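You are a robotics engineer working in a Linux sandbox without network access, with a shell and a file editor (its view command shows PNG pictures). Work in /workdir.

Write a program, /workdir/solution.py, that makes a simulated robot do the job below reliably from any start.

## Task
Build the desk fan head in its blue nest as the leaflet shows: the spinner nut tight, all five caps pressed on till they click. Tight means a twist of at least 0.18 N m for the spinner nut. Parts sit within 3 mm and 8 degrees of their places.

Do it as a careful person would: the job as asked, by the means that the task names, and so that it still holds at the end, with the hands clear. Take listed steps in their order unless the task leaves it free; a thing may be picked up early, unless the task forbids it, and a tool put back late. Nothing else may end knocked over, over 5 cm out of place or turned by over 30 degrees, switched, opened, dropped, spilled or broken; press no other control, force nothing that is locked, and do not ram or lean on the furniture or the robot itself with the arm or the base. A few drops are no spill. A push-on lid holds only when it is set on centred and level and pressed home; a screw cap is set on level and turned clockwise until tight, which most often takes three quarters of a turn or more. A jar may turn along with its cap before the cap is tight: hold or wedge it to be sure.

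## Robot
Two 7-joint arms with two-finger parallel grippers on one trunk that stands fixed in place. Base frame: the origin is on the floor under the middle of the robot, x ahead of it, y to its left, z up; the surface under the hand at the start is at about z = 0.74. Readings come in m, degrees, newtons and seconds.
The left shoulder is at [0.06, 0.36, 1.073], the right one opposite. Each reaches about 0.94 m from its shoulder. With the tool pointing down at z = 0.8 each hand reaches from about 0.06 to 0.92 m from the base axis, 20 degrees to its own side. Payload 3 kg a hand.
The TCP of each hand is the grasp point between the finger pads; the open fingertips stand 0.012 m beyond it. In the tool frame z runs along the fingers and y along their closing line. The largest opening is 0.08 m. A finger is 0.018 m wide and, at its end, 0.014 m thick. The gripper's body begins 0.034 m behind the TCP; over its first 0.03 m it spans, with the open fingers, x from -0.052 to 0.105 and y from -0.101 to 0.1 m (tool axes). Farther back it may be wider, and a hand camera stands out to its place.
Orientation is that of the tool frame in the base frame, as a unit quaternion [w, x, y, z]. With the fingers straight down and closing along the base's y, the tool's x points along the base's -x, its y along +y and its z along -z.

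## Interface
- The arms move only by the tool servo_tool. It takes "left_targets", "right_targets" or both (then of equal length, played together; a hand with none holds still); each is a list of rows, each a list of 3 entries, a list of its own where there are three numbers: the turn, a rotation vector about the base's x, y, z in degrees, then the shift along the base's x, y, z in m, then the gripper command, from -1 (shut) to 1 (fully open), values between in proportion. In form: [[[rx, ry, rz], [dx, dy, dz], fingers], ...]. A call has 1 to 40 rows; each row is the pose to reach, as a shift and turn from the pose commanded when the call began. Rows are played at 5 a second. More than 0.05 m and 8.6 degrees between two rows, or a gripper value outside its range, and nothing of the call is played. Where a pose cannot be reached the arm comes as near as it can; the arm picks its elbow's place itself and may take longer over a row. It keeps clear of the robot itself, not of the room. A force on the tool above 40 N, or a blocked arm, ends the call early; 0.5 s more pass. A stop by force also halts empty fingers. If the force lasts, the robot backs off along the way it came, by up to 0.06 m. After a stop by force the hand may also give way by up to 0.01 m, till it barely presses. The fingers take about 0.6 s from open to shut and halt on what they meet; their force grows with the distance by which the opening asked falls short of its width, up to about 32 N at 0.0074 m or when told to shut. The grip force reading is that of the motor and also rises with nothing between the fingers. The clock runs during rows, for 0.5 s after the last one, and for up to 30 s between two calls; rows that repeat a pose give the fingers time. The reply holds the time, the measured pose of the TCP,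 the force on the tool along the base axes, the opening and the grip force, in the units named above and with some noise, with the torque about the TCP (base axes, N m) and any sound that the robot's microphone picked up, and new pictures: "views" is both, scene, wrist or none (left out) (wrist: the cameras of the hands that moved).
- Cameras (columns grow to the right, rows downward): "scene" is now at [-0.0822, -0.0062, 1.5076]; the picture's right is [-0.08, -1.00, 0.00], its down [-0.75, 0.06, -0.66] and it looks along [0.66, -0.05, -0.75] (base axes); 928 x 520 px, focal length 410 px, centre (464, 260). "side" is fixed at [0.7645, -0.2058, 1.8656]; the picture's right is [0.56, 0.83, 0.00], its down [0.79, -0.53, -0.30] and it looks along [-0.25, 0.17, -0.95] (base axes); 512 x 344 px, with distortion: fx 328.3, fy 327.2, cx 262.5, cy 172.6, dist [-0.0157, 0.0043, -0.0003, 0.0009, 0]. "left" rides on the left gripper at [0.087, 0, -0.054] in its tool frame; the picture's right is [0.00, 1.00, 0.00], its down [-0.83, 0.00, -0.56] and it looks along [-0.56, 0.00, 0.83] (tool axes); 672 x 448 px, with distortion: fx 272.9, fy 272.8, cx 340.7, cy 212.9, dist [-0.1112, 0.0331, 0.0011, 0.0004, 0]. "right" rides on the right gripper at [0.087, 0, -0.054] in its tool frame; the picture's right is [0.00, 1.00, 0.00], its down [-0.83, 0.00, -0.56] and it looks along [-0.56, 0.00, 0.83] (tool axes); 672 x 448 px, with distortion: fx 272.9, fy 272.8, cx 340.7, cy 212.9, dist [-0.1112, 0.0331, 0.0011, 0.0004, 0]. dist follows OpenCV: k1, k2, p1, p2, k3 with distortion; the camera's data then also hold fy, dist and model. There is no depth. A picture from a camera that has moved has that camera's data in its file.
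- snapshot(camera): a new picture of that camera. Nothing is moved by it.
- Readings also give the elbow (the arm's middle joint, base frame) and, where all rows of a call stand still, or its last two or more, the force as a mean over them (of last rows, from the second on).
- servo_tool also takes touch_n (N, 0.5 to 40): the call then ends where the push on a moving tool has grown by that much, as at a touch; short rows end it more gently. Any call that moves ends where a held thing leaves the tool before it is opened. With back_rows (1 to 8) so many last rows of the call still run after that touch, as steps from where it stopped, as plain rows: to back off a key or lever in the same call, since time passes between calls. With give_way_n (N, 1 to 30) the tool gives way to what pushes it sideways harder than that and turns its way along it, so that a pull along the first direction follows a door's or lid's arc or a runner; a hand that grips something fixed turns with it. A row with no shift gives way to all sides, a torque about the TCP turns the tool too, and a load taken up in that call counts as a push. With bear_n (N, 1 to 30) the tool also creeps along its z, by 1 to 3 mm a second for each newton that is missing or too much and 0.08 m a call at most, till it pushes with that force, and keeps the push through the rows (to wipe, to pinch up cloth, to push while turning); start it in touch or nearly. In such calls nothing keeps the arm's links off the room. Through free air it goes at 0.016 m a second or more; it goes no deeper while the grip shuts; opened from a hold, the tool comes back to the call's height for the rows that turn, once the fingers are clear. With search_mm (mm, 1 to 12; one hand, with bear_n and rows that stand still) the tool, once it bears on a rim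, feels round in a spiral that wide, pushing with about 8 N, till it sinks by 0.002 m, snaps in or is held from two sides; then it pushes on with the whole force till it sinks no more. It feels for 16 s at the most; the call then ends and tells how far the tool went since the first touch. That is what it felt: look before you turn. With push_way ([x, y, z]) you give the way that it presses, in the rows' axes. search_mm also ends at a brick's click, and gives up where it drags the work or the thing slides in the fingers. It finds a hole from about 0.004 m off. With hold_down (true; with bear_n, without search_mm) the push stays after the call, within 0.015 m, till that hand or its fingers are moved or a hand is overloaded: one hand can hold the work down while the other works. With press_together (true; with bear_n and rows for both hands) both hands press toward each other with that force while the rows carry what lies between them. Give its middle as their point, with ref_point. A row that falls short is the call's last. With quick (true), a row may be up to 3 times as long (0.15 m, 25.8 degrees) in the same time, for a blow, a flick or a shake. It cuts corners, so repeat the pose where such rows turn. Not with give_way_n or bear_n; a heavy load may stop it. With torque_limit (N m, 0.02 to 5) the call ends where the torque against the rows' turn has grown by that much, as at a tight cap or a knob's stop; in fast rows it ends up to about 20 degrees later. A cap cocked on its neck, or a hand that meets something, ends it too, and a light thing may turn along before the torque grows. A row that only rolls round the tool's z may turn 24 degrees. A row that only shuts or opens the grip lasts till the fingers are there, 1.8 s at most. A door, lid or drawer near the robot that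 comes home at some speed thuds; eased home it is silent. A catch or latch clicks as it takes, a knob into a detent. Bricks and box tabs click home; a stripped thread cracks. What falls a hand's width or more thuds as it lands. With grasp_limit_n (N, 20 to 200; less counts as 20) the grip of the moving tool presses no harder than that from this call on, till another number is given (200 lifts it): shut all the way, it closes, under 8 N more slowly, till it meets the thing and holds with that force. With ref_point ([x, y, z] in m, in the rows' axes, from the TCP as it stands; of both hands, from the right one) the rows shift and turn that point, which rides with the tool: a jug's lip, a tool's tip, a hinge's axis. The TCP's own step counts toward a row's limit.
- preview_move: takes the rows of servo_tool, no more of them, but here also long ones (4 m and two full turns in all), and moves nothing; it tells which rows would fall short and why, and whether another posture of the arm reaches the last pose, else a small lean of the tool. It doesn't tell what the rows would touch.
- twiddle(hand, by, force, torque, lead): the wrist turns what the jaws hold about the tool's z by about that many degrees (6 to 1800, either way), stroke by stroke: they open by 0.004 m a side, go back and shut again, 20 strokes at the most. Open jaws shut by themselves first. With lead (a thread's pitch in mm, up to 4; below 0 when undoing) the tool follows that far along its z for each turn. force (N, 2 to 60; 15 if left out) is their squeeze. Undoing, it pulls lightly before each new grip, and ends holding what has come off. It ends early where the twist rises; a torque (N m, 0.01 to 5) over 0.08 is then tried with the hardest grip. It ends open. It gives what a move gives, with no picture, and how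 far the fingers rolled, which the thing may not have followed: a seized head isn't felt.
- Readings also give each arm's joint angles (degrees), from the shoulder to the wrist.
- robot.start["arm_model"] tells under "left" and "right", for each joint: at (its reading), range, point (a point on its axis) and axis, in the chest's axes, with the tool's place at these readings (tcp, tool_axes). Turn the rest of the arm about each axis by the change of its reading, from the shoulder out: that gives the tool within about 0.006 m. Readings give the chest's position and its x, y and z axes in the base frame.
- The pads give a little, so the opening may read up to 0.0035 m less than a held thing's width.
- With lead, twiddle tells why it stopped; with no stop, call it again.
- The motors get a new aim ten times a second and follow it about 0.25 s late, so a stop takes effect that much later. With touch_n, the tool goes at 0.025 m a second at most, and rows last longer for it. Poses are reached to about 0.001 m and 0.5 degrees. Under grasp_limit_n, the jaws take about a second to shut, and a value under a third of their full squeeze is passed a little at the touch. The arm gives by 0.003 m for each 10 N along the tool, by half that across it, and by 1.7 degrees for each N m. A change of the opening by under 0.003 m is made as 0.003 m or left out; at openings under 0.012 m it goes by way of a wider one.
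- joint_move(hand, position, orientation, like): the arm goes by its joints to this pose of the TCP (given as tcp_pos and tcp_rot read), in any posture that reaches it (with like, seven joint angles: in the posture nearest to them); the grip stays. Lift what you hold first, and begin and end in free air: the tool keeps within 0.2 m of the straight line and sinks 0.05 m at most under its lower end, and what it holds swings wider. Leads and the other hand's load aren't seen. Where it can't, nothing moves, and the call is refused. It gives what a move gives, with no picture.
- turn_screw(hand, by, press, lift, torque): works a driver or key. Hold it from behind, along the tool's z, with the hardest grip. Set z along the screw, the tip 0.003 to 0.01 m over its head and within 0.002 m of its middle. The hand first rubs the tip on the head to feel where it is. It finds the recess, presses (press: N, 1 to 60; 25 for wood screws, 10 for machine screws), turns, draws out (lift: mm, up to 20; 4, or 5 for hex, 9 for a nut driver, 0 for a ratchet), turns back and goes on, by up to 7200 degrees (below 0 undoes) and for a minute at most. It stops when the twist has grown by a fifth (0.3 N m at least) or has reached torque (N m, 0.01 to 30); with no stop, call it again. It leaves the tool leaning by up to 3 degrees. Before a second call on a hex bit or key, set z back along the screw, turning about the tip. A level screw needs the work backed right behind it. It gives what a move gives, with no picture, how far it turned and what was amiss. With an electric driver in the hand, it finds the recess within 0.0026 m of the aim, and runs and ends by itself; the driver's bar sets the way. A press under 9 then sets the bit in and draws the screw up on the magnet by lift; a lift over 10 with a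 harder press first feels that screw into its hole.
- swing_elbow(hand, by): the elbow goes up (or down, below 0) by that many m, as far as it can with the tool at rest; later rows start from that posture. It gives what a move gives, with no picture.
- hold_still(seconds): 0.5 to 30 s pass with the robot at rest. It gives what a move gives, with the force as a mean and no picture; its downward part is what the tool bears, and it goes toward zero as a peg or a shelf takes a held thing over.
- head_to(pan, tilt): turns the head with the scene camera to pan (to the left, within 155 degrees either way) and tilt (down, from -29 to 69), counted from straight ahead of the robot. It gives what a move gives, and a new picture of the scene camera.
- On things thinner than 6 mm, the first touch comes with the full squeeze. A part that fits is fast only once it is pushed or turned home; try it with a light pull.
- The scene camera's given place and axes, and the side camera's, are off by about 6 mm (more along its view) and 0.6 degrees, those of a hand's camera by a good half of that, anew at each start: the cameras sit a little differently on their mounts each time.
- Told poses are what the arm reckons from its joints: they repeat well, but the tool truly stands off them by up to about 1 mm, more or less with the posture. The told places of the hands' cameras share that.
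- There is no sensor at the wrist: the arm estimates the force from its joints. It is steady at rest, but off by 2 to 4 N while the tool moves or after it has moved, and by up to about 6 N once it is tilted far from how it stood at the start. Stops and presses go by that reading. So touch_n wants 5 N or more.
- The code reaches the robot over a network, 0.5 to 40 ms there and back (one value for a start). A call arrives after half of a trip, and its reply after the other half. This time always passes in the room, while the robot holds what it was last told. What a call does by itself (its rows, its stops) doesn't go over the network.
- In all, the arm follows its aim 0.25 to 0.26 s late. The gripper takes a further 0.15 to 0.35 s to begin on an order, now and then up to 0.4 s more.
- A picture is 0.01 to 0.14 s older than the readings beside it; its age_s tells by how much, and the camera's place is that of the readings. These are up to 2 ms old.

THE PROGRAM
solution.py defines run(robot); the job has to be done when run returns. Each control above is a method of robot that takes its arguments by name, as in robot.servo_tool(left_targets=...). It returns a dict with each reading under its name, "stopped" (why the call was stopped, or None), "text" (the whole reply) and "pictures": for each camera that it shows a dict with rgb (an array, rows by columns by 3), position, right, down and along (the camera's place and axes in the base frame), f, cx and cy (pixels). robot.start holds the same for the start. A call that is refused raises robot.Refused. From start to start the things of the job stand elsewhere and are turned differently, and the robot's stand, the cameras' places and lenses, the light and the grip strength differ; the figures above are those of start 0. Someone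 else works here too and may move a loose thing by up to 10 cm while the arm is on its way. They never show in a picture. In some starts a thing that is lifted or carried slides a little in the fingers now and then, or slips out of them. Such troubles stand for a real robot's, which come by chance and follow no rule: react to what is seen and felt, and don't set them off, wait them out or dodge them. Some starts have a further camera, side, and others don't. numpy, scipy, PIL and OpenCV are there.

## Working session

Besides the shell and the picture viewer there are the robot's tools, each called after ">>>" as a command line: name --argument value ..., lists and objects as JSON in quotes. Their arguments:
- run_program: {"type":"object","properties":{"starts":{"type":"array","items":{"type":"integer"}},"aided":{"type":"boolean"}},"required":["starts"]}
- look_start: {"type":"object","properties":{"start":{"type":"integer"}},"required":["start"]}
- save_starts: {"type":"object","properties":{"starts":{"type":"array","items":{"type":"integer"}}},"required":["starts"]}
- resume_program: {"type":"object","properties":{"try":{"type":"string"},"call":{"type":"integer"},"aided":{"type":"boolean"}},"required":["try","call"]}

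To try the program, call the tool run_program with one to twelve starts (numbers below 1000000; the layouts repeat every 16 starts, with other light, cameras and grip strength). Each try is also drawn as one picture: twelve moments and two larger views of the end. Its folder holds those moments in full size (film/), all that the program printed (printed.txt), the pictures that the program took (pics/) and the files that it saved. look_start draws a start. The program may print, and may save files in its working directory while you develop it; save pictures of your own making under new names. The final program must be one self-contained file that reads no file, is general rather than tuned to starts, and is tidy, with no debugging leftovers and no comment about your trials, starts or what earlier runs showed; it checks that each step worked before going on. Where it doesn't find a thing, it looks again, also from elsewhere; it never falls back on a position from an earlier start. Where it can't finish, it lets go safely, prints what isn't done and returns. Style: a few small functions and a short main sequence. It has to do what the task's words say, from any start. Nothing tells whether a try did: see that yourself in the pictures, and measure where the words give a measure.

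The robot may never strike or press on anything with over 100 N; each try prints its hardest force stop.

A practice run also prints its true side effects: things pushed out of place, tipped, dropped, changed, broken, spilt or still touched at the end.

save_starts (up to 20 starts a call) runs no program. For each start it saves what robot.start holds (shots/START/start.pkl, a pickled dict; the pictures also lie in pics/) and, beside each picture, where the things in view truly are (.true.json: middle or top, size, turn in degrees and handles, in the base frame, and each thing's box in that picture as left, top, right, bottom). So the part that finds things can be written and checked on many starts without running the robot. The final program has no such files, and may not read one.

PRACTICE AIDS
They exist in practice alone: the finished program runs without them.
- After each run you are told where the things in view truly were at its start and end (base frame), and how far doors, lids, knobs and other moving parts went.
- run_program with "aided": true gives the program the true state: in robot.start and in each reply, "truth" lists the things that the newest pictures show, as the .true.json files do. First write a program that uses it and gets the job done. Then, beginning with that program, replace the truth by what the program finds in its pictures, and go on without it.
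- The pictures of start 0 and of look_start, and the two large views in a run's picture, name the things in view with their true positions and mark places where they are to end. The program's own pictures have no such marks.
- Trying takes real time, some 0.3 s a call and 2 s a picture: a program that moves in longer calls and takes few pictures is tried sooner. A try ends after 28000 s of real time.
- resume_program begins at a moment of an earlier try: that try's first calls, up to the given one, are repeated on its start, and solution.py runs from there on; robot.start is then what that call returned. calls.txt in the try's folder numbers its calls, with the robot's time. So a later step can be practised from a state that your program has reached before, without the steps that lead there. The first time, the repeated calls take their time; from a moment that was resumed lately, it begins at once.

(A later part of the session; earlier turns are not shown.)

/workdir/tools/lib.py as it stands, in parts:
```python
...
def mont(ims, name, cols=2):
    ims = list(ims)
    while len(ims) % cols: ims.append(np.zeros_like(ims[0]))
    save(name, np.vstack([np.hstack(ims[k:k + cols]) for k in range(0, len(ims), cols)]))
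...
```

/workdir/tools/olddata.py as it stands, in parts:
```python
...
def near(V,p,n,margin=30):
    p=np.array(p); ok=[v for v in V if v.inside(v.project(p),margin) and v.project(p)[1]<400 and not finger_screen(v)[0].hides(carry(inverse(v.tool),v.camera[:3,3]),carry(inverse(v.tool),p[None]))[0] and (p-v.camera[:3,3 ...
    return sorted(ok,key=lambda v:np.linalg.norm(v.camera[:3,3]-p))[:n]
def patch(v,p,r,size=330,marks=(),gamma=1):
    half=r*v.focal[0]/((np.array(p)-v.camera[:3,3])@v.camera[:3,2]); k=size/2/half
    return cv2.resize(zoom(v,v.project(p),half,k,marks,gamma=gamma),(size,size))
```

```bash
cd /workdir && cat src/30_view.py src/40_shapes.py src/50_fit.py src/55_calibrate.py
```

```text
# ---------------------------------------------------------------- pictures

def camera_pose(picture):
    axes = np.array([picture["right"], picture["down"], picture["along"]]).T
    return pose(picture["position"], Rotation.from_matrix(axes).as_matrix())


class View:
    """A picture with its camera; for a hand's camera also the tool's pose and opening."""

    def __init__(self, picture, camera=None, tool=None, width=None):
        self.rgb = np.asarray(picture["rgb"], np.float32)
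        self.camera = camera_pose(picture) if camera is None else camera
        self.tool, self.width = tool, width
        self.focal = np.array([picture["f"], picture.get("fy", picture["f"])])
        self.centre = np.array([picture["cx"], picture["cy"]]) - 0.5
        self.lens = np.array(picture.get("dist", np.zeros(5)), float)

    def project(self, points):
        local = (np.asarray(points) - self.camera[:3, 3]) @ self.camera[:3, :3]
        x, y = np.moveaxis(np.clip(local[..., :2] / np.maximum(local[..., 2:], 1e-3), -4, 4), -1, 0)
        k1, k2, p1, p2, k3 = self.lens
        r2 = x * x + y * y
        gain = 1 + r2 * (k1 + r2 * (k2 + r2 * k3))
        bent = [x * gain + 2 * p1 * x * y + p2 * (r2 + 2 * x * x), y * gain + p1 * (r2 + 2 * y * y) + 2 * p2 * x * y]
        return np.stack(bent, -1) * self.focal + self.centre

    def rays(self, pixels):
        scaled = ((np.asarray(pixels, float) - self.centre) / self.focal).reshape(-1, 1, 2)
        flat = cv2.undistortPointsIter(scaled, np.eye(3), self.lens, None, None, (3, 30, 1e-9)).reshape(-1, 2)
        return unit(np.c_[flat, np.ones(len(flat))]) @ self.camera[:3, :3].T

    def on_level(self, pixels, height):
        rays, eye = self.rays(pixels), self.camera[:3, 3]
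        return eye + rays * (height - eye[2]) / np.minimum(rays[:, 2:], -1e-3)

    def inside(self, pixels, margin=0):
        return ((pixels >= margin) & (pixels <= np.array(self.rgb.shape[1::-1]) - 1 - margin)).all(-1)


def sample(image, pixels):
    """The image at these (rows, columns, 2) positions, interpolated."""
    grid = np.asarray(pixels, np.float32)
    return cv2.remap(image, grid[..., 0], grid[..., 1], cv2.INTER_LINEAR, borderMode=cv2.BORDER_REPLICATE)


# ---------------------------------------------------------------- shapes

class Shape:
    """A triangle mesh with marks along its edges; lines are further edges drawn on it, as (start, end, normal)."""

    def __init__(self, pieces, lines=(), colour=None, spacing=1.5 * MM):
        self.pieces, self.colour = pieces, colour
        self.triangles = np.concatenate([vertices[faces] for vertices, faces in pieces]) if pieces else np.zeros((0, 3, 3))
        edges = [edges_of(*piece) for piece in pieces] + [np.array([[a, b, n, n]], float) for a, b, n in lines]
        edges = np.concatenate(edges)
        drawn = np.arange(len(edges)) >= len(edges) - len(lines)
        lengths = np.linalg.norm(edges[:, 1] - edges[:, 0], axis=1)
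        counts = np.maximum(np.round(lengths / spacing), 1).astype(int)
        owner = np.repeat(np.arange(len(edges)), counts)
        share = (np.concatenate([np.arange(count) for count in counts]) + 0.5) / counts[owner]
        start, end, self.side_a, self.side_b = edges[owner].transpose(1, 0, 2)
        self.marks, self.tangents = start + (end - start) * share[:, None], unit(end - start)
        self.weights = np.minimum(lengths / counts / spacing, 1)[owner]
        self.sharp = ((self.side_a * self.side_b).sum(1) < 0.8) | drawn[owner]

    def hides(self, eye, points):
        """Which points lie behind this shape as seen from the eye."""
        corners = self.triangles - eye
        normals = np.cross(corners[:, 1] - corners[:, 0], corners[:, 2] - corners[:, 0])
        offsets = (normals * corners[:, 0]).sum(1)
        corners, normals, offsets = corners[offsets < 0], normals[offsets < 0], offsets[offsets < 0]
        rays = points - eye
        hit = rays @ normals.T < offsets * 1.002
        for k in range(3):
            hit &= rays @ np.cross(corners[:, k], corners[:, k - 1]).T >= 0
        return hit.any(1)

    def visible(self, eye):
        """The marks that show as edges from the eye, and which of them are on the outline."""
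        facing_a, facing_b = (((eye - self.marks) * side).sum(1) > 0 for side in (self.side_a, self.side_b))
        outline = facing_a != facing_b
        chosen = np.flatnonzero(outline | (self.sharp & facing_a))
        lifted = self.marks[chosen] + unit(self.side_a + self.side_b)[chosen] * 0.1 * MM
        chosen = chosen[~self.hides(eye, lifted)]
        return chosen, outline[chosen]


def edges_of(vertices, faces):
    """Rows of start, end and the two faces' normals for all edges of a closed mesh that are not flat."""
    corners = vertices[faces]
    normals = np.cross(corners[:, 1] - corners[:, 0], corners[:, 2] - corners[:, 0])
    owners = {(face[k - 1], face[k]): i for i, face in enumerate(faces.tolist()) for k in range(3)}
    a, b, first, second = np.array([(a, b, i, owners[b, a]) for (a, b), i in owners.items() if a < b and (b, a) in owners]).T
    edges = np.stack([vertices[a], vertices[b], unit(normals[first]), unit(normals[second])], 1)
    return edges[(edges[:, 2] * edges[:, 3]).sum(1) < 1 - 1e-7]


def loft(rings, closed=False):
    """A solid through rings of points that run anticlockwise round the way from the first ring to the last."""
    rings = np.asarray(rings, float)
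    count, size = rings.shape[:2]
    index = np.arange(count * size).reshape(count, size)
    lower, upper = (index, np.roll(index, -1, 0)) if closed else (index[:-1], index[1:])
    faces = [np.stack([lower, np.roll(lower, -1, 1), np.roll(upper, -1, 1)], -1), np.stack([lower, np.roll(upper, -1, 1), upper], -1)]
    if not closed:
        strip = np.array([(k, k + 1, size - 1 - k) for k in range(size // 2 - (size % 2 == 0))]
                         + [(k + 1, size - 2 - k, size - 1 - k) for k in range(size // 2 - 1)])
        faces += [index[0][strip[:, ::-1]], index[-1][strip]]
    return rings.reshape(-1, 3), np.concatenate([part.reshape(-1, 3) for part in faces])


def circle(radius, height, count, centre=(0, 0), phase=0.0):
    angles = np.radians(phase + np.arange(count) * 360 / count)
    return np.c_[centre[0] + radius * np.cos(angles), centre[1] + radius * np.sin(angles), np.full(count, height)]


def lathe(profile, count=32, centre=(0, 0), hollow=False, phase=0.0):
    """A turned solid from (radius, height) pairs in mm, rising on the outside and, if hollow, falling on the inside."""
    return loft([circle(radius, height, count, centre, phase) * MM for radius, height in profile], hollow)


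def block(xs, ys, zs):
    """A box between these limits in mm."""
    (x0, x1), (y0, y1) = sorted(xs), sorted(ys)
    return loft(np.array([[(x0, y0, z), (x1, y0, z), (x1, y1, z), (x0, y1, z)] for z in sorted(zs)]) * MM)


def drawn_loop(corners):
    """Lines round a level polygon whose corners are given in mm."""
    corners = np.asarray(corners, float) * MM
    return [(a, b, (0, 0, 1)) for a, b in zip(corners, np.roll(corners, -1, 0))]


# ---------------------------------------------------------------- fitting shapes to pictures

def edge_marks(view, shape, frame, screens=()):
    """The shape's visible marks in this view, with their pixels, outward directions and whether they are outline."""
    eye = view.camera[:3, 3]
    chosen, outline = shape.visible(carry(inverse(frame), eye))
    points = carry(frame, shape.marks[chosen])
    pixels = view.project(points)
    free = view.inside(pixels, 4)
    for screen, place in screens:
        free[free] = ~screen.hides(carry(inverse(place), eye), carry(inverse(place), points[free]))
    chosen, outline, points, pixels = chosen[free], outline[free], points[free], pixels[free]
    along = view.project(points + shape.tangents[chosen] @ frame[:3, :3].T * 0.1 * MM) - pixels
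    outward = view.project(points + (shape.side_a + shape.side_b)[chosen] @ frame[:3, :3].T * 0.1 * MM) - pixels
    across = unit(along)[:, ::-1] * [1, -1]
    across *= np.where((across * outward).sum(1, keepdims=True) < 0, -1, 1)
    scale = np.linalg.norm(along, axis=1) * np.linalg.norm(points - eye, axis=1) / (0.1 * MM * view.focal[0])
    return chosen, pixels, across, outline, shape.weights[chosen] * np.minimum(scale, 1)


def find_edges(view, pixels, across, reach, colour=None, outline=None):
    """How far along each direction the most likely edge lies, in pixels, and how clear it is (0 to 1)."""
    steps = np.arange(-reach - 2.5, reach + 2.6, 0.5)
    line = pixels[:, None] + across[:, None] * steps[:, None]
    sideways = across[:, None, ::-1] * [1, -1]
    colours = sum(sample(view.rgb, line + k * sideways) for k in (-1, 0, 1)) / 3
    slope = np.linalg.norm(colours[:, 3:] - colours[:, :-3], axis=2)
    slope = (slope[:, 1:] + slope[:, :-1]) / 2
    before, middle, after = slope[:, 1:-3], slope[:, 2:-2], slope[:, 3:-1]
    offsets = steps[4:-4] + 0.25 * (after - before) / np.maximum(2 * middle - before - after, 1e-6)
    clear = np.where((middle >= before) & (middle > after), np.clip((middle - 5) / 20, 0, 1) * (1 + middle / 150), 0)
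    if colour:
        own = colour(colours)
        clear *= np.where(outline[:, None], 0.15 + 0.85 * np.clip(own[:, :-8] - own[:, 8:], 0, 1), 0.1 + 0.6 * own[:, :-8] * own[:, 8:])
    best = (clear * np.exp(-0.5 * (steps[4:-4] / (0.7 * reach)) ** 2)).argmax(1)
    rows = np.arange(len(best))
    return np.clip(offsets[rows, best], -reach - 1, reach + 1), np.minimum(clear[rows, best], 1)


def nudge(change):
    return pose(change[:3], Rotation.from_rotvec(change[3:]).as_matrix())


def fit(sightings, guess, freedom, reaches=(6, 4, 3, 2, 2)):
    """Refines a pose until the shape's edges lie on those in the pictures.

    sightings are (view, shape, screens) triples; freedom tells how far the guess may be off along (mm) and about (degrees)
    its own axes. Returns the pose and the share of the outline that the pictures confirm.
    """
    spread = np.maximum(np.r_[np.array(freedom[:3]) * MM, np.radians(freedom[3:])], 1e-7)
    change, agreement = np.zeros(6), 0.0
    for reach in reaches:
        found = []
        for view, shape, screens in sightings:
            chosen, pixels, across, outline, weights = edge_marks(view, shape, guess @ nudge(change), screens)
            if len(chosen):
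                offsets, clear = find_edges(view, pixels, across, reach, shape.colour, outline)
                found.append((view, shape.marks[chosen], pixels + across * offsets[:, None], across, weights, clear, outline))
        if not found:
            return guess, 0.0
        weights, clear, outline = (np.concatenate([entry[k] for entry in found]) for k in (4, 5, 6))

        def misses(trial):
            frame = guess @ nudge(trial)
            return np.concatenate([((view.project(carry(frame, marks)) - seen) * across).sum(1) for view, marks, seen, across, *_ in found])

        miss = misses(change)
        slopes = np.stack([(misses(change + step) - miss) / 1e-6 for step in np.eye(6) * 1e-6], 1)
        step = np.zeros(6)
        for tolerance in reach * np.array([1, 0.5, 0.3, 0.3]):
            trust = weights * clear / (1 + ((miss + slopes @ step) / tolerance) ** 2) ** 2 / (0.5 * reach) ** 2
            step = -np.linalg.solve(slopes.T @ (slopes * trust[:, None]) + np.diag(spread ** -2),
                                    slopes.T @ (trust * miss) + change / spread ** 2)
        change += step
        counted = weights * np.where(outline, 1, 0.3)
        agreement = (counted * (np.abs(miss + slopes @ step) < 0.9) * (clear > 0.2)).sum() / max(counted.sum(), 1e-9)
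    return guess @ nudge(change), agreement


# ---------------------------------------------------------------- the hand and its camera

FINGER_EDGES = np.array([[(8.37, 1.5, 9.97), (8.37, 8.06, 9.97)], [(8.37, 9.26, 8.97), (8.37, 9.39, -4.38)],
                         [(-8.37, 1.5, -5.38), (-8.37, 6.74, -5.38)], [(6.87, 7.95, -5.38), (-6.87, 7.94, -5.38)],
                         [(8.37, 14.33, 7.97), (8.37, 14.35, -3.38)], [(9.03, 16.76, -8), (10.02, 24.39, -21)],
                         [(-9.03, 9.05, -8), (-10.02, 14.9, -18)]]) * MM


def both_fingers(points, width):
    """Points on one finger, given from its pad's face, as points on both in the tool frame."""
    points = np.asarray(points) + [0, width / 2, 0]
    return np.concatenate([points, points * [1, -1, 1]])


def finger_screen(view):
    """The fingers as something that hides what lies behind them, with their pose."""
    sections = [(-36, 12, 14, 30), (-22, 11.5, 12, 27), (-6.6, 10, 7.5, 17), (-6.4, 9.5, -0.4, 15.5), (11, 9.5, -0.4, 15.5)]
    rings = np.array([[(-x, near, z), (x, near, z), (x, far, z), (-x, far, z)] for z, x, near, far in sections]) * MM
    rings += [0, view.width / 2, 0]
    body = block((-32, 32), (-100, 100), (-60, -33))
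    return Shape([loft(rings), loft(rings * [-1, -1, 1]), body], spacing=1), view.tool


def mount_from_fingers(views):
    """Where the camera truly sits on the hand, from the fingers' edges at several openings."""
    grid = np.array(list(itertools.product(np.arange(-12, 12.1, 1.0), repeat=3))) * MM
    spots = [(8.4, y, z) for y in (2, 8.3) for z in (-4, 2, 9)] + [(x, y, -5.4) for x in (-7, 0) for y in (2, 7)]
    lit = [(8.4, 10.5, z) for z in (-4, 2, 8)] + [(x, 9.3, -5.4) for x in (-6, 0, 6)] + [(8.4, 5, 11.5), (-10, 4, -5.4)]
    contrast = 0
    for view, (points, sign) in itertools.product(views, ((spots, -1), (lit, 1))):
        places = carry(view.tool, both_fingers(np.array(points) * MM, view.width)[None] + grid[:, None])
        contrast += sign * sample(np.minimum(view.rgb.mean(2), 130), view.project(places)).mean(1)
    sightings = []
    for view in views:
        starts, ends = (both_fingers(FINGER_EDGES[:, k], view.width) for k in (0, 1))
        seen = View.__new__(View)
        seen.__dict__.update(view.__dict__, camera=inverse(view.tool) @ view.camera)
        sightings.append((seen, Shape([], [(a, b, (1, 0, -1)) for a, b in zip(starts, ends)], spacing=MM), ()))
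    frame, agreement = fit(sightings, pose(grid[contrast.argmax()]), (4, 4, 4, 0.25, 0.25, 0.25), (5, 4, 3, 2, 2))
    return inverse(frame) @ sightings[0][0].camera, agreement
```

```bash
cd /workdir && cat exp/devlib.py exp/calib.py tools/offline_tail.py tools/olddata.py tools/pfit.py
```

```text
# ---- development only
import pickle, time, traceback, os
np.set_printoptions(suppress=True, linewidth=200)
_LOG = open('log.txt', 'w')
_STORE = []
def log(*a):
    print(*a, file=_LOG, flush=True)
def keep(tag, *things):
    _STORE.append((tag, *[pack(t) for t in things]))
def pack(t):
    if isinstance(t, View):
        d = {k: v for k, v in t.__dict__.items() if k in ('camera', 'tool', 'width', 'focal', 'centre', 'lens', 'side')}; d['rgb'] = t.rgb.astype(np.uint8); d['_view'] = 1; return d
    if isinstance(t, (list, tuple)): return [pack(x) for x in t]
    return t
def show(T):
    return f"{(T[:3,3]*1000).round(2)} ypr {Rotation.from_matrix(T[:3,:3]).as_euler('ZYX',degrees=True).round(2)}"
class Recorder:
    def __init__(self, robot):
        self._r = robot; self.start = robot.start; self.Refused = robot.Refused; self.n = 0; self.truth = robot.start.get('truth')
    def __getattr__(self, name):
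        def call(**kw):
            self.n += 1
            try:
                r = getattr(self._r, name)(**kw)
            except self.Refused as e:
                log(f'  #{self.n} {name} REFUSED {e}'); raise
            if 'truth' in r: self.truth = r['truth']
            side = kw.get('hand') or ('left' if 'left_targets' in kw else 'right')
            if side + '_tcp_pos' in r:
                o = {k: v for k, v in kw.items() if not k.endswith('targets') and k not in ('position', 'orientation', 'like', 'hand')}
                known = ('left_', 'right_', 'left joints', 'right joints', 'chest', 'head pan', 'time_s', 'pictures')
                extra = ' | '.join(l for l in r['text'].split('\n') if not l.startswith(known))
                log(f"  #{self.n} {name[:5]} {side[0]} t{r['time_s']} p{r[side+'_tcp_pos']} F{r[side+'_force']} w{r[side+'_gripper_width']} {o or ''} {extra}")
            return r
        return call
def run(robot):
    t0 = time.process_time()
    try:
        experiment(Recorder(robot))
    except Exception:
        log(traceback.format_exc()); print(traceback.format_exc()[-600:])
    log('cpu', time.process_time() - t0)
    pickle.dump(_STORE, open('store.pkl', 'wb'))
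def goto(arm, T, zs=1.0):
    up = arm.tool.copy(); up[2,3] = max(zs, up[2,3]); hi = T.copy(); hi[2,3] = max(zs, T[2,3])
    q, ok = arm.chain.solve([hi, T])
    if not ok.all(): log('unreachable'); return False
    if up[2,3] - arm.tool[2,3] > 0.005: arm.line(up)
    arm.swing(hi, q[0])
    log('swing err', apart(arm.tool, hi), arm.joints, q[0].round(1))
    arm.line(T, rest=2)
    return True
def experiment(robot):
    arms = {s: Arm(robot, s) for s in ('left', 'right')}
    sc = View(robot.start['pictures']['scene'])
    target = np.array([0.93, 0.03, 0.84])
    for side, sg in (('left', 1), ('right', -1)):
        goto(arms[side], shift(0.4, 0.45 * sg, 1.05) @ downward())
    for side, sg in (('left', 1), ('right', -1)):
        arm = arms[side]
        keep('mount', side, arm.told_mount)
        for w in (0.08, 0.05, 0.02, 0.0, 0.08):
            arm.open(w, 6); keep('finger', side, arm.look())
        for dist, az, el, roll in [(0.28,0,45,0),(0.2,-25,45,40),(0.22,25,40,-40),(0.22,0,50,90),(0.22,0,50,-90),(0.33,-15,30,0),(0.2,10,60,0),(0.25,-20,55,130),(0.25,20,55,-130),(0.25,0,65,170),(0.3,0,65,-60),(0.3,0,65,60)]:
            C = shift(*target) @ turn('z', az - 15 * sg) @ turn('y', 90 + el) @ turn('z', 90 + roll) @ shift(z=-dist)
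            T = C @ inverse(arm.mount)
            if T[2,3] > 0.93 and goto(arm, T, 1.02): keep('leaf', side, arm.look())
        goto(arm, shift(0.4, 0.45 * sg, 1.05) @ downward())

import pickle, glob, time
np.set_printoptions(suppress=True, linewidth=200)
def log(*a): print(*a)
def keep(*a): pass
def show(T):
    return f"{(T[:3,3]*1000).round(2)} ypr {Rotation.from_matrix(T[:3,:3]).as_euler('ZYX',degrees=True).round(2)}"
def unpack(t):
    if isinstance(t, dict) and '_view' in t:
        v = View.__new__(View); v.__dict__.update(t); v.rgb = t['rgb'].astype(np.float32); v.centre = np.where(np.abs(v.centre - [340.7, 212.9]) < 0.01, v.centre - 0.5, v.centre); return v
    if isinstance(t, (list, tuple)): return [unpack(x) for x in t]
    return t
def store(run, tags=None):
    f = glob.glob(f'/workdir/runs/{run}store.pkl' if run.endswith('/') else f'/workdir/runs/{run}*/store.pkl')[0]
    return [unpack(s) for s in pickle.load(open(f, 'rb')) if tags is None or s[0] in tags]
def save(name, im): cv2.imwrite('/workdir/tmp/' + name, np.ascontiguousarray(np.clip(im, 0, 255).astype(np.uint8)[..., ::-1]))
def mont(ims, name, cols=2):
    ims = list(ims)
    while len(ims) % cols: ims.append(np.zeros_like(ims[0]))
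    save(name, np.vstack([np.hstack(ims[k:k + cols]) for k in range(0, len(ims), cols)]))
def zoom(view, centre, half, k, marks=(), grid=0, gamma=1):
    hx, hy = (half, half) if np.isscalar(half) else half
    x0, y0 = int(centre[0] - hx), int(centre[1] - hy)
    M = np.array([[k, 0, -k * x0 + (k - 1) / 2], [0, k, -k * y0 + (k - 1) / 2]], float)
    im = np.clip(cv2.warpAffine(view.rgb, M, (int(2 * hx * k), int(2 * hy * k)), flags=cv2.INTER_CUBIC), 0, 255)
    im = (255 * (im / 255) ** gamma).astype(np.uint8)
    for uv, col in marks:
        for p in np.reshape(uv, (-1, 2)) @ M[:, :2].T + M[:, 2]:
            if np.all(np.abs(p) < 1e4): cv2.circle(im, (int(p[0] * 16), int(p[1] * 16)), 12, col, -1, cv2.LINE_AA, 4)
    if grid:
        for x in range(-(-x0 // grid) * grid, int(x0 + 2 * hx), grid):
            X = int((x - x0 + .5) * k); cv2.line(im, (X, 0), (X, 8), (255, 0, 255)); cv2.putText(im, str(x), (X - 10, 20), 0, .35, (255, 0, 255))
        for y in range(-(-y0 // grid) * grid, int(y0 + 2 * hy), grid):
            Y = int((y - y0 + .5) * k); cv2.line(im, (0, Y), (8, Y), (255, 0, 255)); cv2.putText(im, str(y), (10, Y + 4), 0, .35, (255, 0, 255))
    return im
class FakeRobot:
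    def __init__(self, s): self.start = pickle.load(open(f'/workdir/shots/{s}/start.pkl', 'rb'))
def overlay(view, items, half=70, k=4, centre=None, screens=(), gamma=1, grid=0):
    marks = []
    for shape, T in items:
        ch, px, ac, ol, w = edge_marks(view, shape, T, screens)
        marks += [(px[ol], (0, 255, 0)), (px[~ol], (0, 200, 255))]
    if centre is None: centre = np.concatenate([m[0] for m in marks]).mean(0)
    return zoom(view, centre, half, k, marks, grid, gamma)
import sys; sys.path.insert(0,'/workdir/tools')
from lib import *
MOUNT=pickle.load(open('/workdir/tmp/mounts2.pkl','rb'))
TOLD={s:Arm(FakeRobot(0),s).told_mount for s in ('left','right')}
def old(run):
    out=[]
    for tag,r in pickle.load(open(f'/workdir/runs/{run}_start0/log.pkl','rb')):
        side,p=list(r['pictures'].items())[0]; tool=camera_pose(p)@inverse(TOLD[side]); v=View(p,tool@MOUNT[0,side],tool,r[side+'_gripper_width']); v.side=side; v.tag=tag; out.append(v)
    return out
def near(V,p,n,margin=30):
    p=np.array(p); ok=[v for v in V if v.inside(v.project(p),margin) and v.project(p)[1]<400 and not finger_screen(v)[0].hides(carry(inverse(v.tool),v.camera[:3,3]),carry(inverse(v.tool),p[None]))[0] and (p-v.camera[:3,3])@v.camera[:3,2]>0.03]
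    return sorted(ok,key=lambda v:np.linalg.norm(v.camera[:3,3]-p))[:n]
def patch(v,p,r,size=330,marks=(),gamma=1):
    half=r*v.focal[0]/((np.array(p)-v.camera[:3,3])@v.camera[:3,2]); k=size/2/half
    return cv2.resize(zoom(v,v.project(p),half,k,marks,gamma=gamma),(size,size))
from olddata import *
import lib
def all_edges(vertices,faces):
    corners = vertices[faces]; normals = unit(np.cross(corners[:, 1] - corners[:, 0], corners[:, 2] - corners[:, 0]))
    owners = {(face[k - 1], face[k]): i for i, face in enumerate(faces.tolist()) for k in range(3)}
    a, b, f, s = np.array([(a, b, i, owners[b, a]) for (a, b), i in owners.items() if a < b and (b, a) in owners]).T
    return a,b,f,s
class PShape(Shape):
    """marks as fixed blends of the vertices, so that they follow the parameters"""
    def __init__(s,pieces,lines=(),colour=None,spacing=1.5*MM):
        Shape.__init__(s,pieces,lines,colour,spacing); A=[];B=[];n=0
        for v,f in pieces:
            a,b,i,j=all_edges(v,f); c=v[f]; N=unit(np.cross(c[:,1]-c[:,0],c[:,2]-c[:,0])); k=(N[i]*N[j]).sum(1)<1-1e-7; A+=list(a[k]+n); B+=list(b[k]+n); n+=len(v)
        for l in lines: A.append(n); B.append(n+1); n+=2
        V=verts(pieces,lines); A=np.array(A); B=np.array(B); cnt=np.maximum(np.round(np.linalg.norm(V[A]-V[B],axis=1)/spacing),1).astype(int)
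        o=np.repeat(np.arange(len(A)),cnt); s.sh=((np.concatenate([np.arange(c) for c in cnt])+.5)/cnt[o])[:,None]; s.A,s.B=A[o],B[o]
    def at(s,V): return V[s.A]*(1-s.sh)+V[s.B]*s.sh
def verts(pieces,lines=()): return np.concatenate([v for v,f in pieces]+[np.array([a,b]) for a,b,n in lines])
def pfit(make,g0,gs,obs,poses,free,colour=None,reaches=(5,4,3,2,2,1.5),vsig=0.25,spacing=1.5*MM,verbose=True,smooth=None):
    """obs: list of (view, pose index, extra screens)"""
    g0=np.array(g0,float); ng=len(g0); npz=len(poses); nv=len(obs); free=np.broadcast_to(np.array(free,float),(npz,6))
    sig=np.maximum(np.r_[np.broadcast_to(gs,ng),(free*np.r_[[MM]*3,[np.pi/180]*3]).ravel(),np.full(3*nv,vsig*MM)],1e-7); x=np.zeros(len(sig))
    def frame(x,i): j=obs[i][1]; return shift(*x[ng+6*npz+3*i:][:3])@poses[j]@nudge(x[ng+6*j:][:6])
    for reach in reaches:
        S=PShape(*make(g0+x[:ng]),colour=colour,spacing=spacing); V0=verts(*make(g0+x[:ng])); M0=S.at(V0); dM=[(S.at(verts(*make(g0+x[:ng]+e*1e-3)))-M0)/1e-3 for e in np.eye(ng)]
        R=[];J=[];W=[]
        for i,(v,j,scr) in enumerate(obs):
            F=frame(x,i); ch,px,ac,ol,w=edge_marks(v,S,F,[finger_screen(v)]+list(scr))
            if not len(ch): continue
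            off,cl=find_edges(v,px,ac,reach,colour,ol); Ji=np.zeros((len(ch),len(x))); d=lambda P:((v.project(P)-px)*ac).sum(1)
            for k in range(ng): Ji[:,k]=d(carry(F,M0[ch]+dM[k][ch]*1e-3))/1e-3
            for k in list(range(ng+6*j,ng+6*j+6))+list(range(ng+6*npz+3*i,ng+6*npz+3*i+3)):
                y=x.copy(); y[k]+=1e-6; Ji[:,k]=d(carry(frame(y,i),M0[ch]))/1e-6
            R.append(-off);J.append(Ji);W.append(w*cl)
        r=np.concatenate(R);J=np.concatenate(J);W=np.concatenate(W); st=np.zeros(len(x))
        for tol in reach*np.array([1,.5,.3,.3]):
            w=W/(1+((r+J@st)/tol)**2)**2/(.4*reach)**2; H=J.T@(J*w[:,None])+np.diag(sig**-2); b=J.T@(w*r)+x/sig**2
            if smooth is not None: H[:ng,:ng]+=smooth.T@smooth; b[:ng]+=smooth.T@smooth@(g0+x[:ng])
            st=-np.linalg.solve(H,b)
        x+=st
    P=[poses[j]@nudge(x[ng+6*j:][:6]) for j in range(npz)]
    if verbose:
        print('g',(g0+x[:ng]).round(2).tolist(),'med',np.median(abs(r+J@st)[W>.3]).round(2),'viewdev',(x[ng+6*npz:].reshape(-1,3).std(0)*1e3).round(2))
        for p in P[:3]: print('   ',show(p))
    return g0+x[:ng],P,[frame(x,i) for i in range(nv)],Shape(*make(g0+x[:ng]),spacing=spacing)
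def pov(v,S,F,r,size=280,c=(0,0,0),gamma=1):
    ch,px,ac,ol,w=edge_marks(v,S,F,[finger_screen(v)]); return patch(v,carry(F,c),r,size,[(px[ol],(0,255,0)),(px[~ol],(0,200,255))],gamma)
```

```bash
cd /workdir && cat tools/m1.py tools/m2.py tools/m3.py tools/m4.py; cat tools/layouts.py; ls start0/pics shots/0 shots/0/pics; ls runs
```

```text
from pfit import *
V=old('005')+old('006')+[v for v in old('004') if v.side=='right']
def hub(g):
    R,H,hx,r0,r1,w=g; lines=drawn_loop(circle(hx,H,6))
    for k in range(6): lines+=drawn_loop(carry(turn('z',60*k),[(r0,-w,H),(r1,-w,H),(r1,w,H),(r0,w,H)]))
    return [lathe([(R,0),(R,H)],24)],lines
jobs=[('spacer',lambda g:([lathe([(g[0],0),(g[0],g[1]),(g[2],g[1]),(g[3],g[1]-.8),(g[3],0)],hollow=True)],[]),[12,9,6.5,5.8],(0.434,-0.072),0,0.02),
('hub',hub,[26.5,12,5.8,16,22,4.6],(0.46,-0.312),11,0.034),
('nut',lambda g:([lathe([(g[0],0),(g[0],12),(g[1],12.3),(g[1],g[2]),(g[3],g[4])])],[]),[14,13.5,15.5,12,17],(0.468,-0.382),0,0.022),
('disc',lambda g:([lathe([(g[0],0),(g[0],g[1]),(g[2],g[1]),(g[3],g[1]-1),(g[3],0)],48,hollow=True)],[]),[24.5,9,5,4],(0.484,-0.549),0,0.034),
('cap',lambda g:([lathe([(g[0],0),(g[0],g[1]),(g[2],g[3])],24)],[]),[7,12.5,5.2,14],(0.484,-0.1),0,0.014),
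('centre',lambda g:([lathe([(g[0],0),(g[0],g[1]),(g[2],g[3])])],[]),[16,8.5,14,10],(0.584,-0.45),0,0.022)]
ims=[]
for name,make,g0,xy,yaw,r in jobs:
    vs=near(V,(*xy,0.745),10); print(name)
    g,P,F,S=pfit(make,g0,1,[(v,0,()) for v in vs],[shift(*xy,0.74)@turn('z',yaw)],(2,2,1,0,0,20 if name=='hub' else 0),spacing=MM)
    ims+=[pov(vs[i],S,F[i],r,260,(0,0,.006)) for i in (1,4)]
mont(ims,'a.png',6)
from pfit import *
V=old('005')+old('006')+[v for v in old('004')]
def lugs(r): return [(r*np.cos(a),r*np.sin(a)) for a in np.radians([45,135,225,315])]
def back(g):
    Ro,Ri,z0,z1,L,lr,l0,l1,sr,st,cr,c0,c1,hx,h1,r,top=g
    p=[lathe([(Ro,z0),(Ro,z1),(Ri,z1),(Ri,z0)],72,hollow=True)]
    for c in lugs(L): p+=[lathe([(lr,l0),(lr,l1)],16,c),lathe([(sr,l1),(sr,st-.8),(sr-.8,st)],12,c)]
    p+=[lathe([(cr,c0),(cr,c1)],24),lathe([(hx,c1),(hx,h1)],6),lathe([(r,h1),(r,top-.8),(r-.8,top)],12)]
    return p,[]
def guard(g):
    Ro,Ri,z1,L,lr,hr,l1,br,b0,b1,pr,p1=g
    p=[lathe([(Ro,0),(Ro,z1),(Ri,z1),(Ri,0)],72,hollow=True)]
    for c in lugs(L): p+=[lathe([(lr,0),(lr,l1),(hr,l1),(hr,0)],16,c,hollow=True)]
    return p+[lathe([(br,b0),(br,b1)],32),lathe([(pr,b1),(pr,p1)],12)],[]
def ring(g):
    Ro,Ri,H,L,lr,hr,l0,l1=g
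    p=[lathe([(Ro,0),(Ro,H),(Ri,H),(Ri,0)],72,hollow=True)]
    for c in lugs(L): p+=[lathe([(lr,l0),(lr,l1),(hr,l1),(hr,l0)],16,c,hollow=True)]
    return p,[]
ims=[]
def pick(p,d,n): return [v for v in near(V,p,n,60) if np.linalg.norm(v.camera[:3,3]-p)<d]
for name,make,g0,xy,yaw,z in [('back',back,[84.7,80.7,68.5,72.3,90.2,7.2,68.5,72.3,2.5,115,12,55.5,58.4,5.7,78.6,3.85,109],(0.6051,-0.0706),0,0.82),('guard',guard,[84.6,80.7,3.9,90.2,7,3.1,3.9,18,20,31.8,3.8,37.5],(0.685,-0.282),89,0.76),('ring',ring,[84.8,80.7,29.5,90.2,7,3,0,29.5],(0.7054,0.1384),-102.5,0.76)]:
    vs=pick((*xy,z),0.26 if name!='ring' else 0.34,16); print(name,len(vs))
    g,P,F,S=pfit(make,g0,1.5,[(v,0,()) for v in vs],[shift(*xy,0.74)@turn('z',yaw)],(2,2,0.0,0.1,0.1,2),reaches=(3,3,2,2,2,1.5,1.5),spacing=2*MM,vsig=0.4)
    ims+=[pov(vs[i],S,F[i],0.1,560,(0,0,z-.74)) for i in (1,5)]
mont(ims[::2]+ims[1::2],'a.png',3)
from pfit import *
V=old('005')+old('006')+old('004')
def orange(c):
    r,g,b=np.moveaxis(c,-1,0); s=(r-b)/(r+b+10); h=(g-b)/np.maximum(r-b,1)
    return np.clip((s-0.15)/0.15,0,1)*np.clip((h-0.2)/0.1,0,1)*np.clip((0.8-h)/0.1,0,1)
XS=np.array([5,9,13,18,23,28,33,38,43,47,50,52.5]); K=len(XS)
def blade(g):
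    bx,by,bz,px,py,pz,th=g[:7]; s=g[7:].reshape(K,7); rings=[]
    t=np.linspace(-1,1,7)
    for x,(yc,zc,ch,pi,cam,sw,bow) in zip(XS,s):
        a=np.radians(pi); u=np.array([0,np.cos(a),np.sin(a)]); n=np.array([0,-np.sin(a),np.cos(a)])
        mid=np.array([x,yc,zc])+t[:,None]*(ch/2*u+[sw,0,0])+(1-t[:,None]**2)*(cam*n+[bow,0,0])
        rings.append(np.r_[mid-n*th/2,(mid+n*th/2)[::-1]]*MM)
    return [block((-bx,bx),(-by,by),(0,bz)),block((-px,px),(-py,py),(-pz,0)),loft(rings)],[]
ch=np.interp(XS,[5,13,23,33,40,47,52.5],[13,16,30,43,47,42,22]); pi=np.interp(XS,[5,13,28,52],[75,65,50,40])
g0=np.r_[5,6,16,2.6,4.1,8,1.6,np.c_[0*XS,np.interp(XS,[5,40],[8,11]),ch,pi,0*XS,0*XS,0*XS].ravel()]
c=np.array([24,0,10.5])*MM
poses=[shift(0.512,-0.211,0.748)@turn('z',132)@turn('x',-47)@shift(*-c)]+[shift(0.471,y,0.769)@shift(*-c) for y in (0.115,0.165,0.215,0.265)]
if __name__=='__main__':
    S=Shape(*blade(g0),colour=orange); ims=[]
    vs=near(V,poses[0][:3,3],4); ims+=[pov(v,S,poses[0],0.04,300,c) for v in vs]
    vs=near(V,poses[2][:3,3],4); ims+=[pov(v,S,poses[2],0.04,300,c) for v in vs]
    mont(ims,'a.png',4)
from m3 import *
S=Shape(*blade(g0),colour=orange)
rack=(Shape([block((436,456),(20,340),(740,757))]),np.eye(4))
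sets=[near(V,poses[0][:3,3],18)]+[[v for v in near(V,p[:3,3],6) if v.side=='left' and np.linalg.norm(v.camera[:3,3]-p[:3,3])<0.22] for p in poses[1:]]
for j,vs in enumerate(sets):
    poses[j],a=fit([(v,S,[finger_screen(v),rack]) for v in vs],poses[j],(3,3,3,5,5,5),(10,8,6,4,3)); print(len(vs),a,show(poses[j]))
obs=[(v,j,[rack]+[(S,poses[k]) for k in range(1,5) if k!=j and j>0]) for j,vs in enumerate(sets) for v in vs]
D=[]
for k in range(1,K-1):
    h0,h1=XS[k]-XS[k-1],XS[k+1]-XS[k]
    for q,s in enumerate([.02,.02,.1 if k<8 else 1,.08,.02,.02,.02]):
        r=np.zeros(len(g0)); r[7+7*(k-1)+q]=1/h0; r[7+7*k+q]=-1/h0-1/h1; r[7+7*(k+1)+q]=1/h1; D.append(r/((h0+h1)/2)/s)
gs=np.r_[[1]*6,.4,np.tile([3,3,5,10,2,.6,.6],K)]; gs[7+5:7+7]=0.01
g,P,F,S=pfit(blade,g0,gs,obs,poses,(3,3,3,5,5,5),orange,reaches=(7,6,5,4,3,3,2,2,1.5,1.5),vsig=0.35,smooth=np.array(D),verbose=False)
print(g[:7].round(2)); print(np.c_[XS,g[7:].reshape(K,7)].round(1))
for p in P: print(show(p))
v=np.concatenate([p[0] for p in S.pieces])*1e3; print(v.min(0),v.max(0))
pickle.dump((g,P),open('../tmp/blade.pkl','wb'))
mont([pov(obs[i][0],S,F[i],0.036,400,c) for i in (0,2,5,8,12,len(obs)-1,len(obs)-6,len(obs)-8)],'a.png',4)
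import json,glob,pickle,numpy as np
from PIL import Image
for s in range(16):
    allt={}
    for f in glob.glob(f'shots/{s}/pics/*.true.json'):
        for t in json.load(open(f))['things']:
            allt[(t['name'],tuple(t['centre']))]=t
    d=pickle.load(open(f'shots/{s}/start.pkl','rb'))
    print('== start',s,list(d['pictures']),d['left_tcp_pos'],d['right_tcp_pos'],d['head pan, tilt'],d['chest position'])
    for k in sorted(allt):
        t=allt[k]; print('  ',t['name'],t['centre'],t['yaw'],t['tilt'], t['size'] if s==0 or t['name'] not in('stud cap','fan blade','spacer ring','impeller hub','clamp disc','rim ring','wire front guard','spinner nut') else '', {a:b for a,b in t.items() if a not in('name','centre','yaw','tilt','size','box','foot_top_z')} or '')
ims=[pickle.load(open(f'shots/{s}/start.pkl','rb'))['pictures']['scene']['rgb'] for s in range(16)]
for k in range(4):
    Image.fromarray(np.vstack([np.hstack(ims[4*k:4*k+2]),np.hstack(ims[4*k+2:4*k+4])])).save(f'tmp/scenes{k}.png')
shots/0:
pics
start.pkl

shots/0/pics:
000_left.json
000_left.png
000_left.true.json
000_right.json
000_right.png
000_right.true.json
000_scene.json
000_scene.png
000_scene.true.json
000_side.json
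000_side.png
000_side.true.json

start0/pics:
000_left.json
000_left.png
000_right.json
000_right.png
000_scene.json
000_scene.png
000_side.json
000_side.png
002_start1
003_start0
004_start0
005_start0
006_start0
007_start0
007_start16
007_start32
```

View /workdir/start0/pics/000_scene.png

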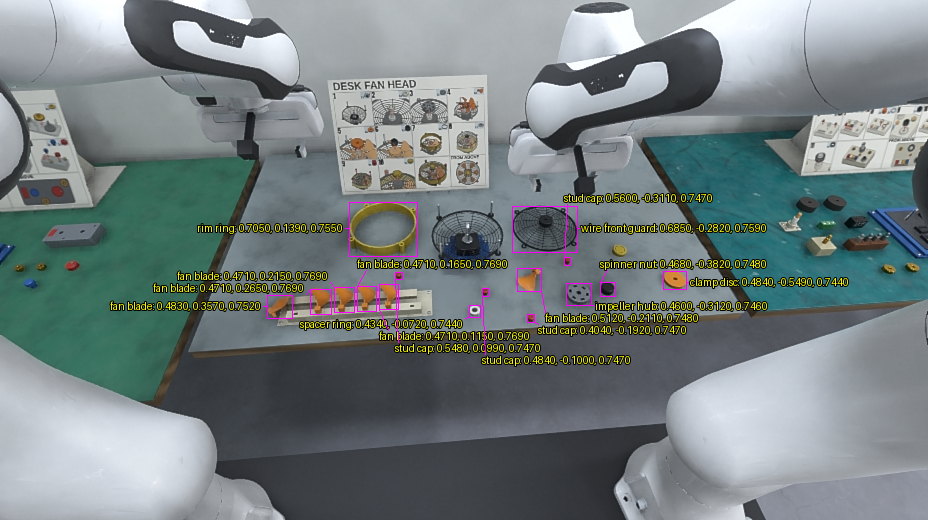

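View /workdir/tmp/leaf.png

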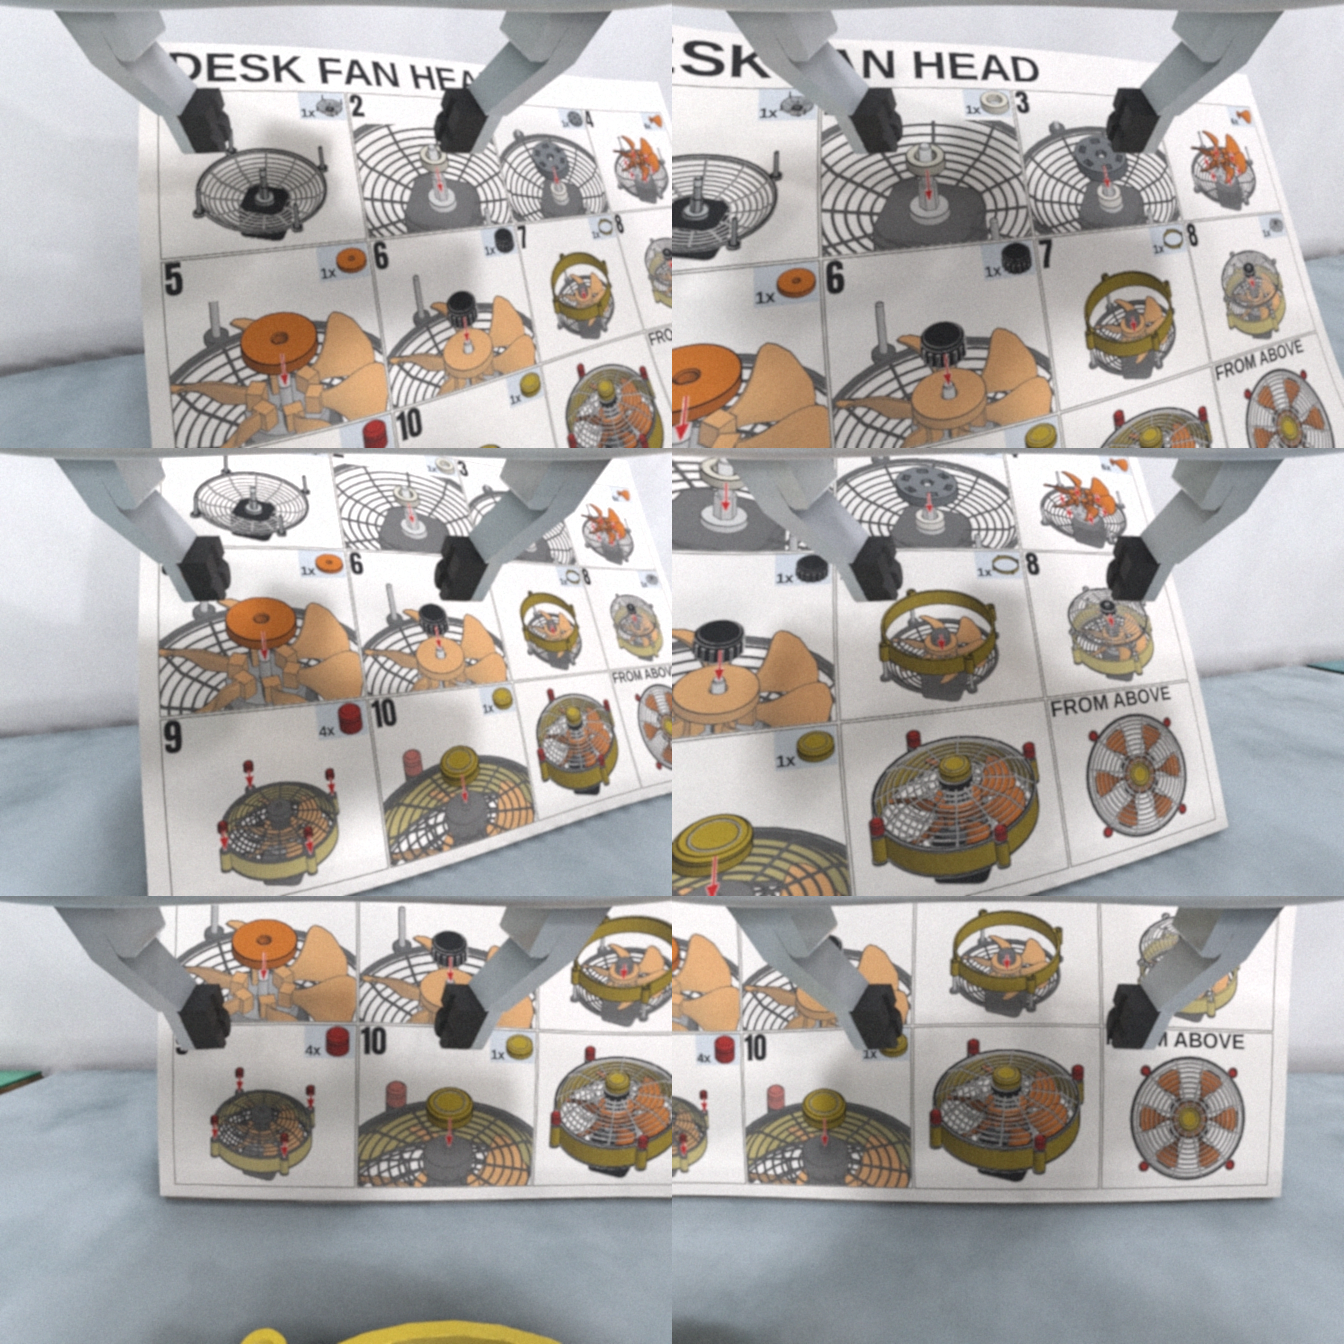

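```bash
cd /workdir/tools && cat > t1.py <<'E'
from m3 import *
c=np.array([0.471,0.165,0.765])
vs=near(V,c,3); ims=[patch(v,c,0.06,480) for v in vs]
c=np.array([0.6054,-0.0701,0.81]); vs=near(V,c,12); ims+=[patch(vs[i],c,0.1,480) for i in (0,4,9)]
mont(ims,'a.png',3)
E
python3 t1.py
```

```text
(no output)
```

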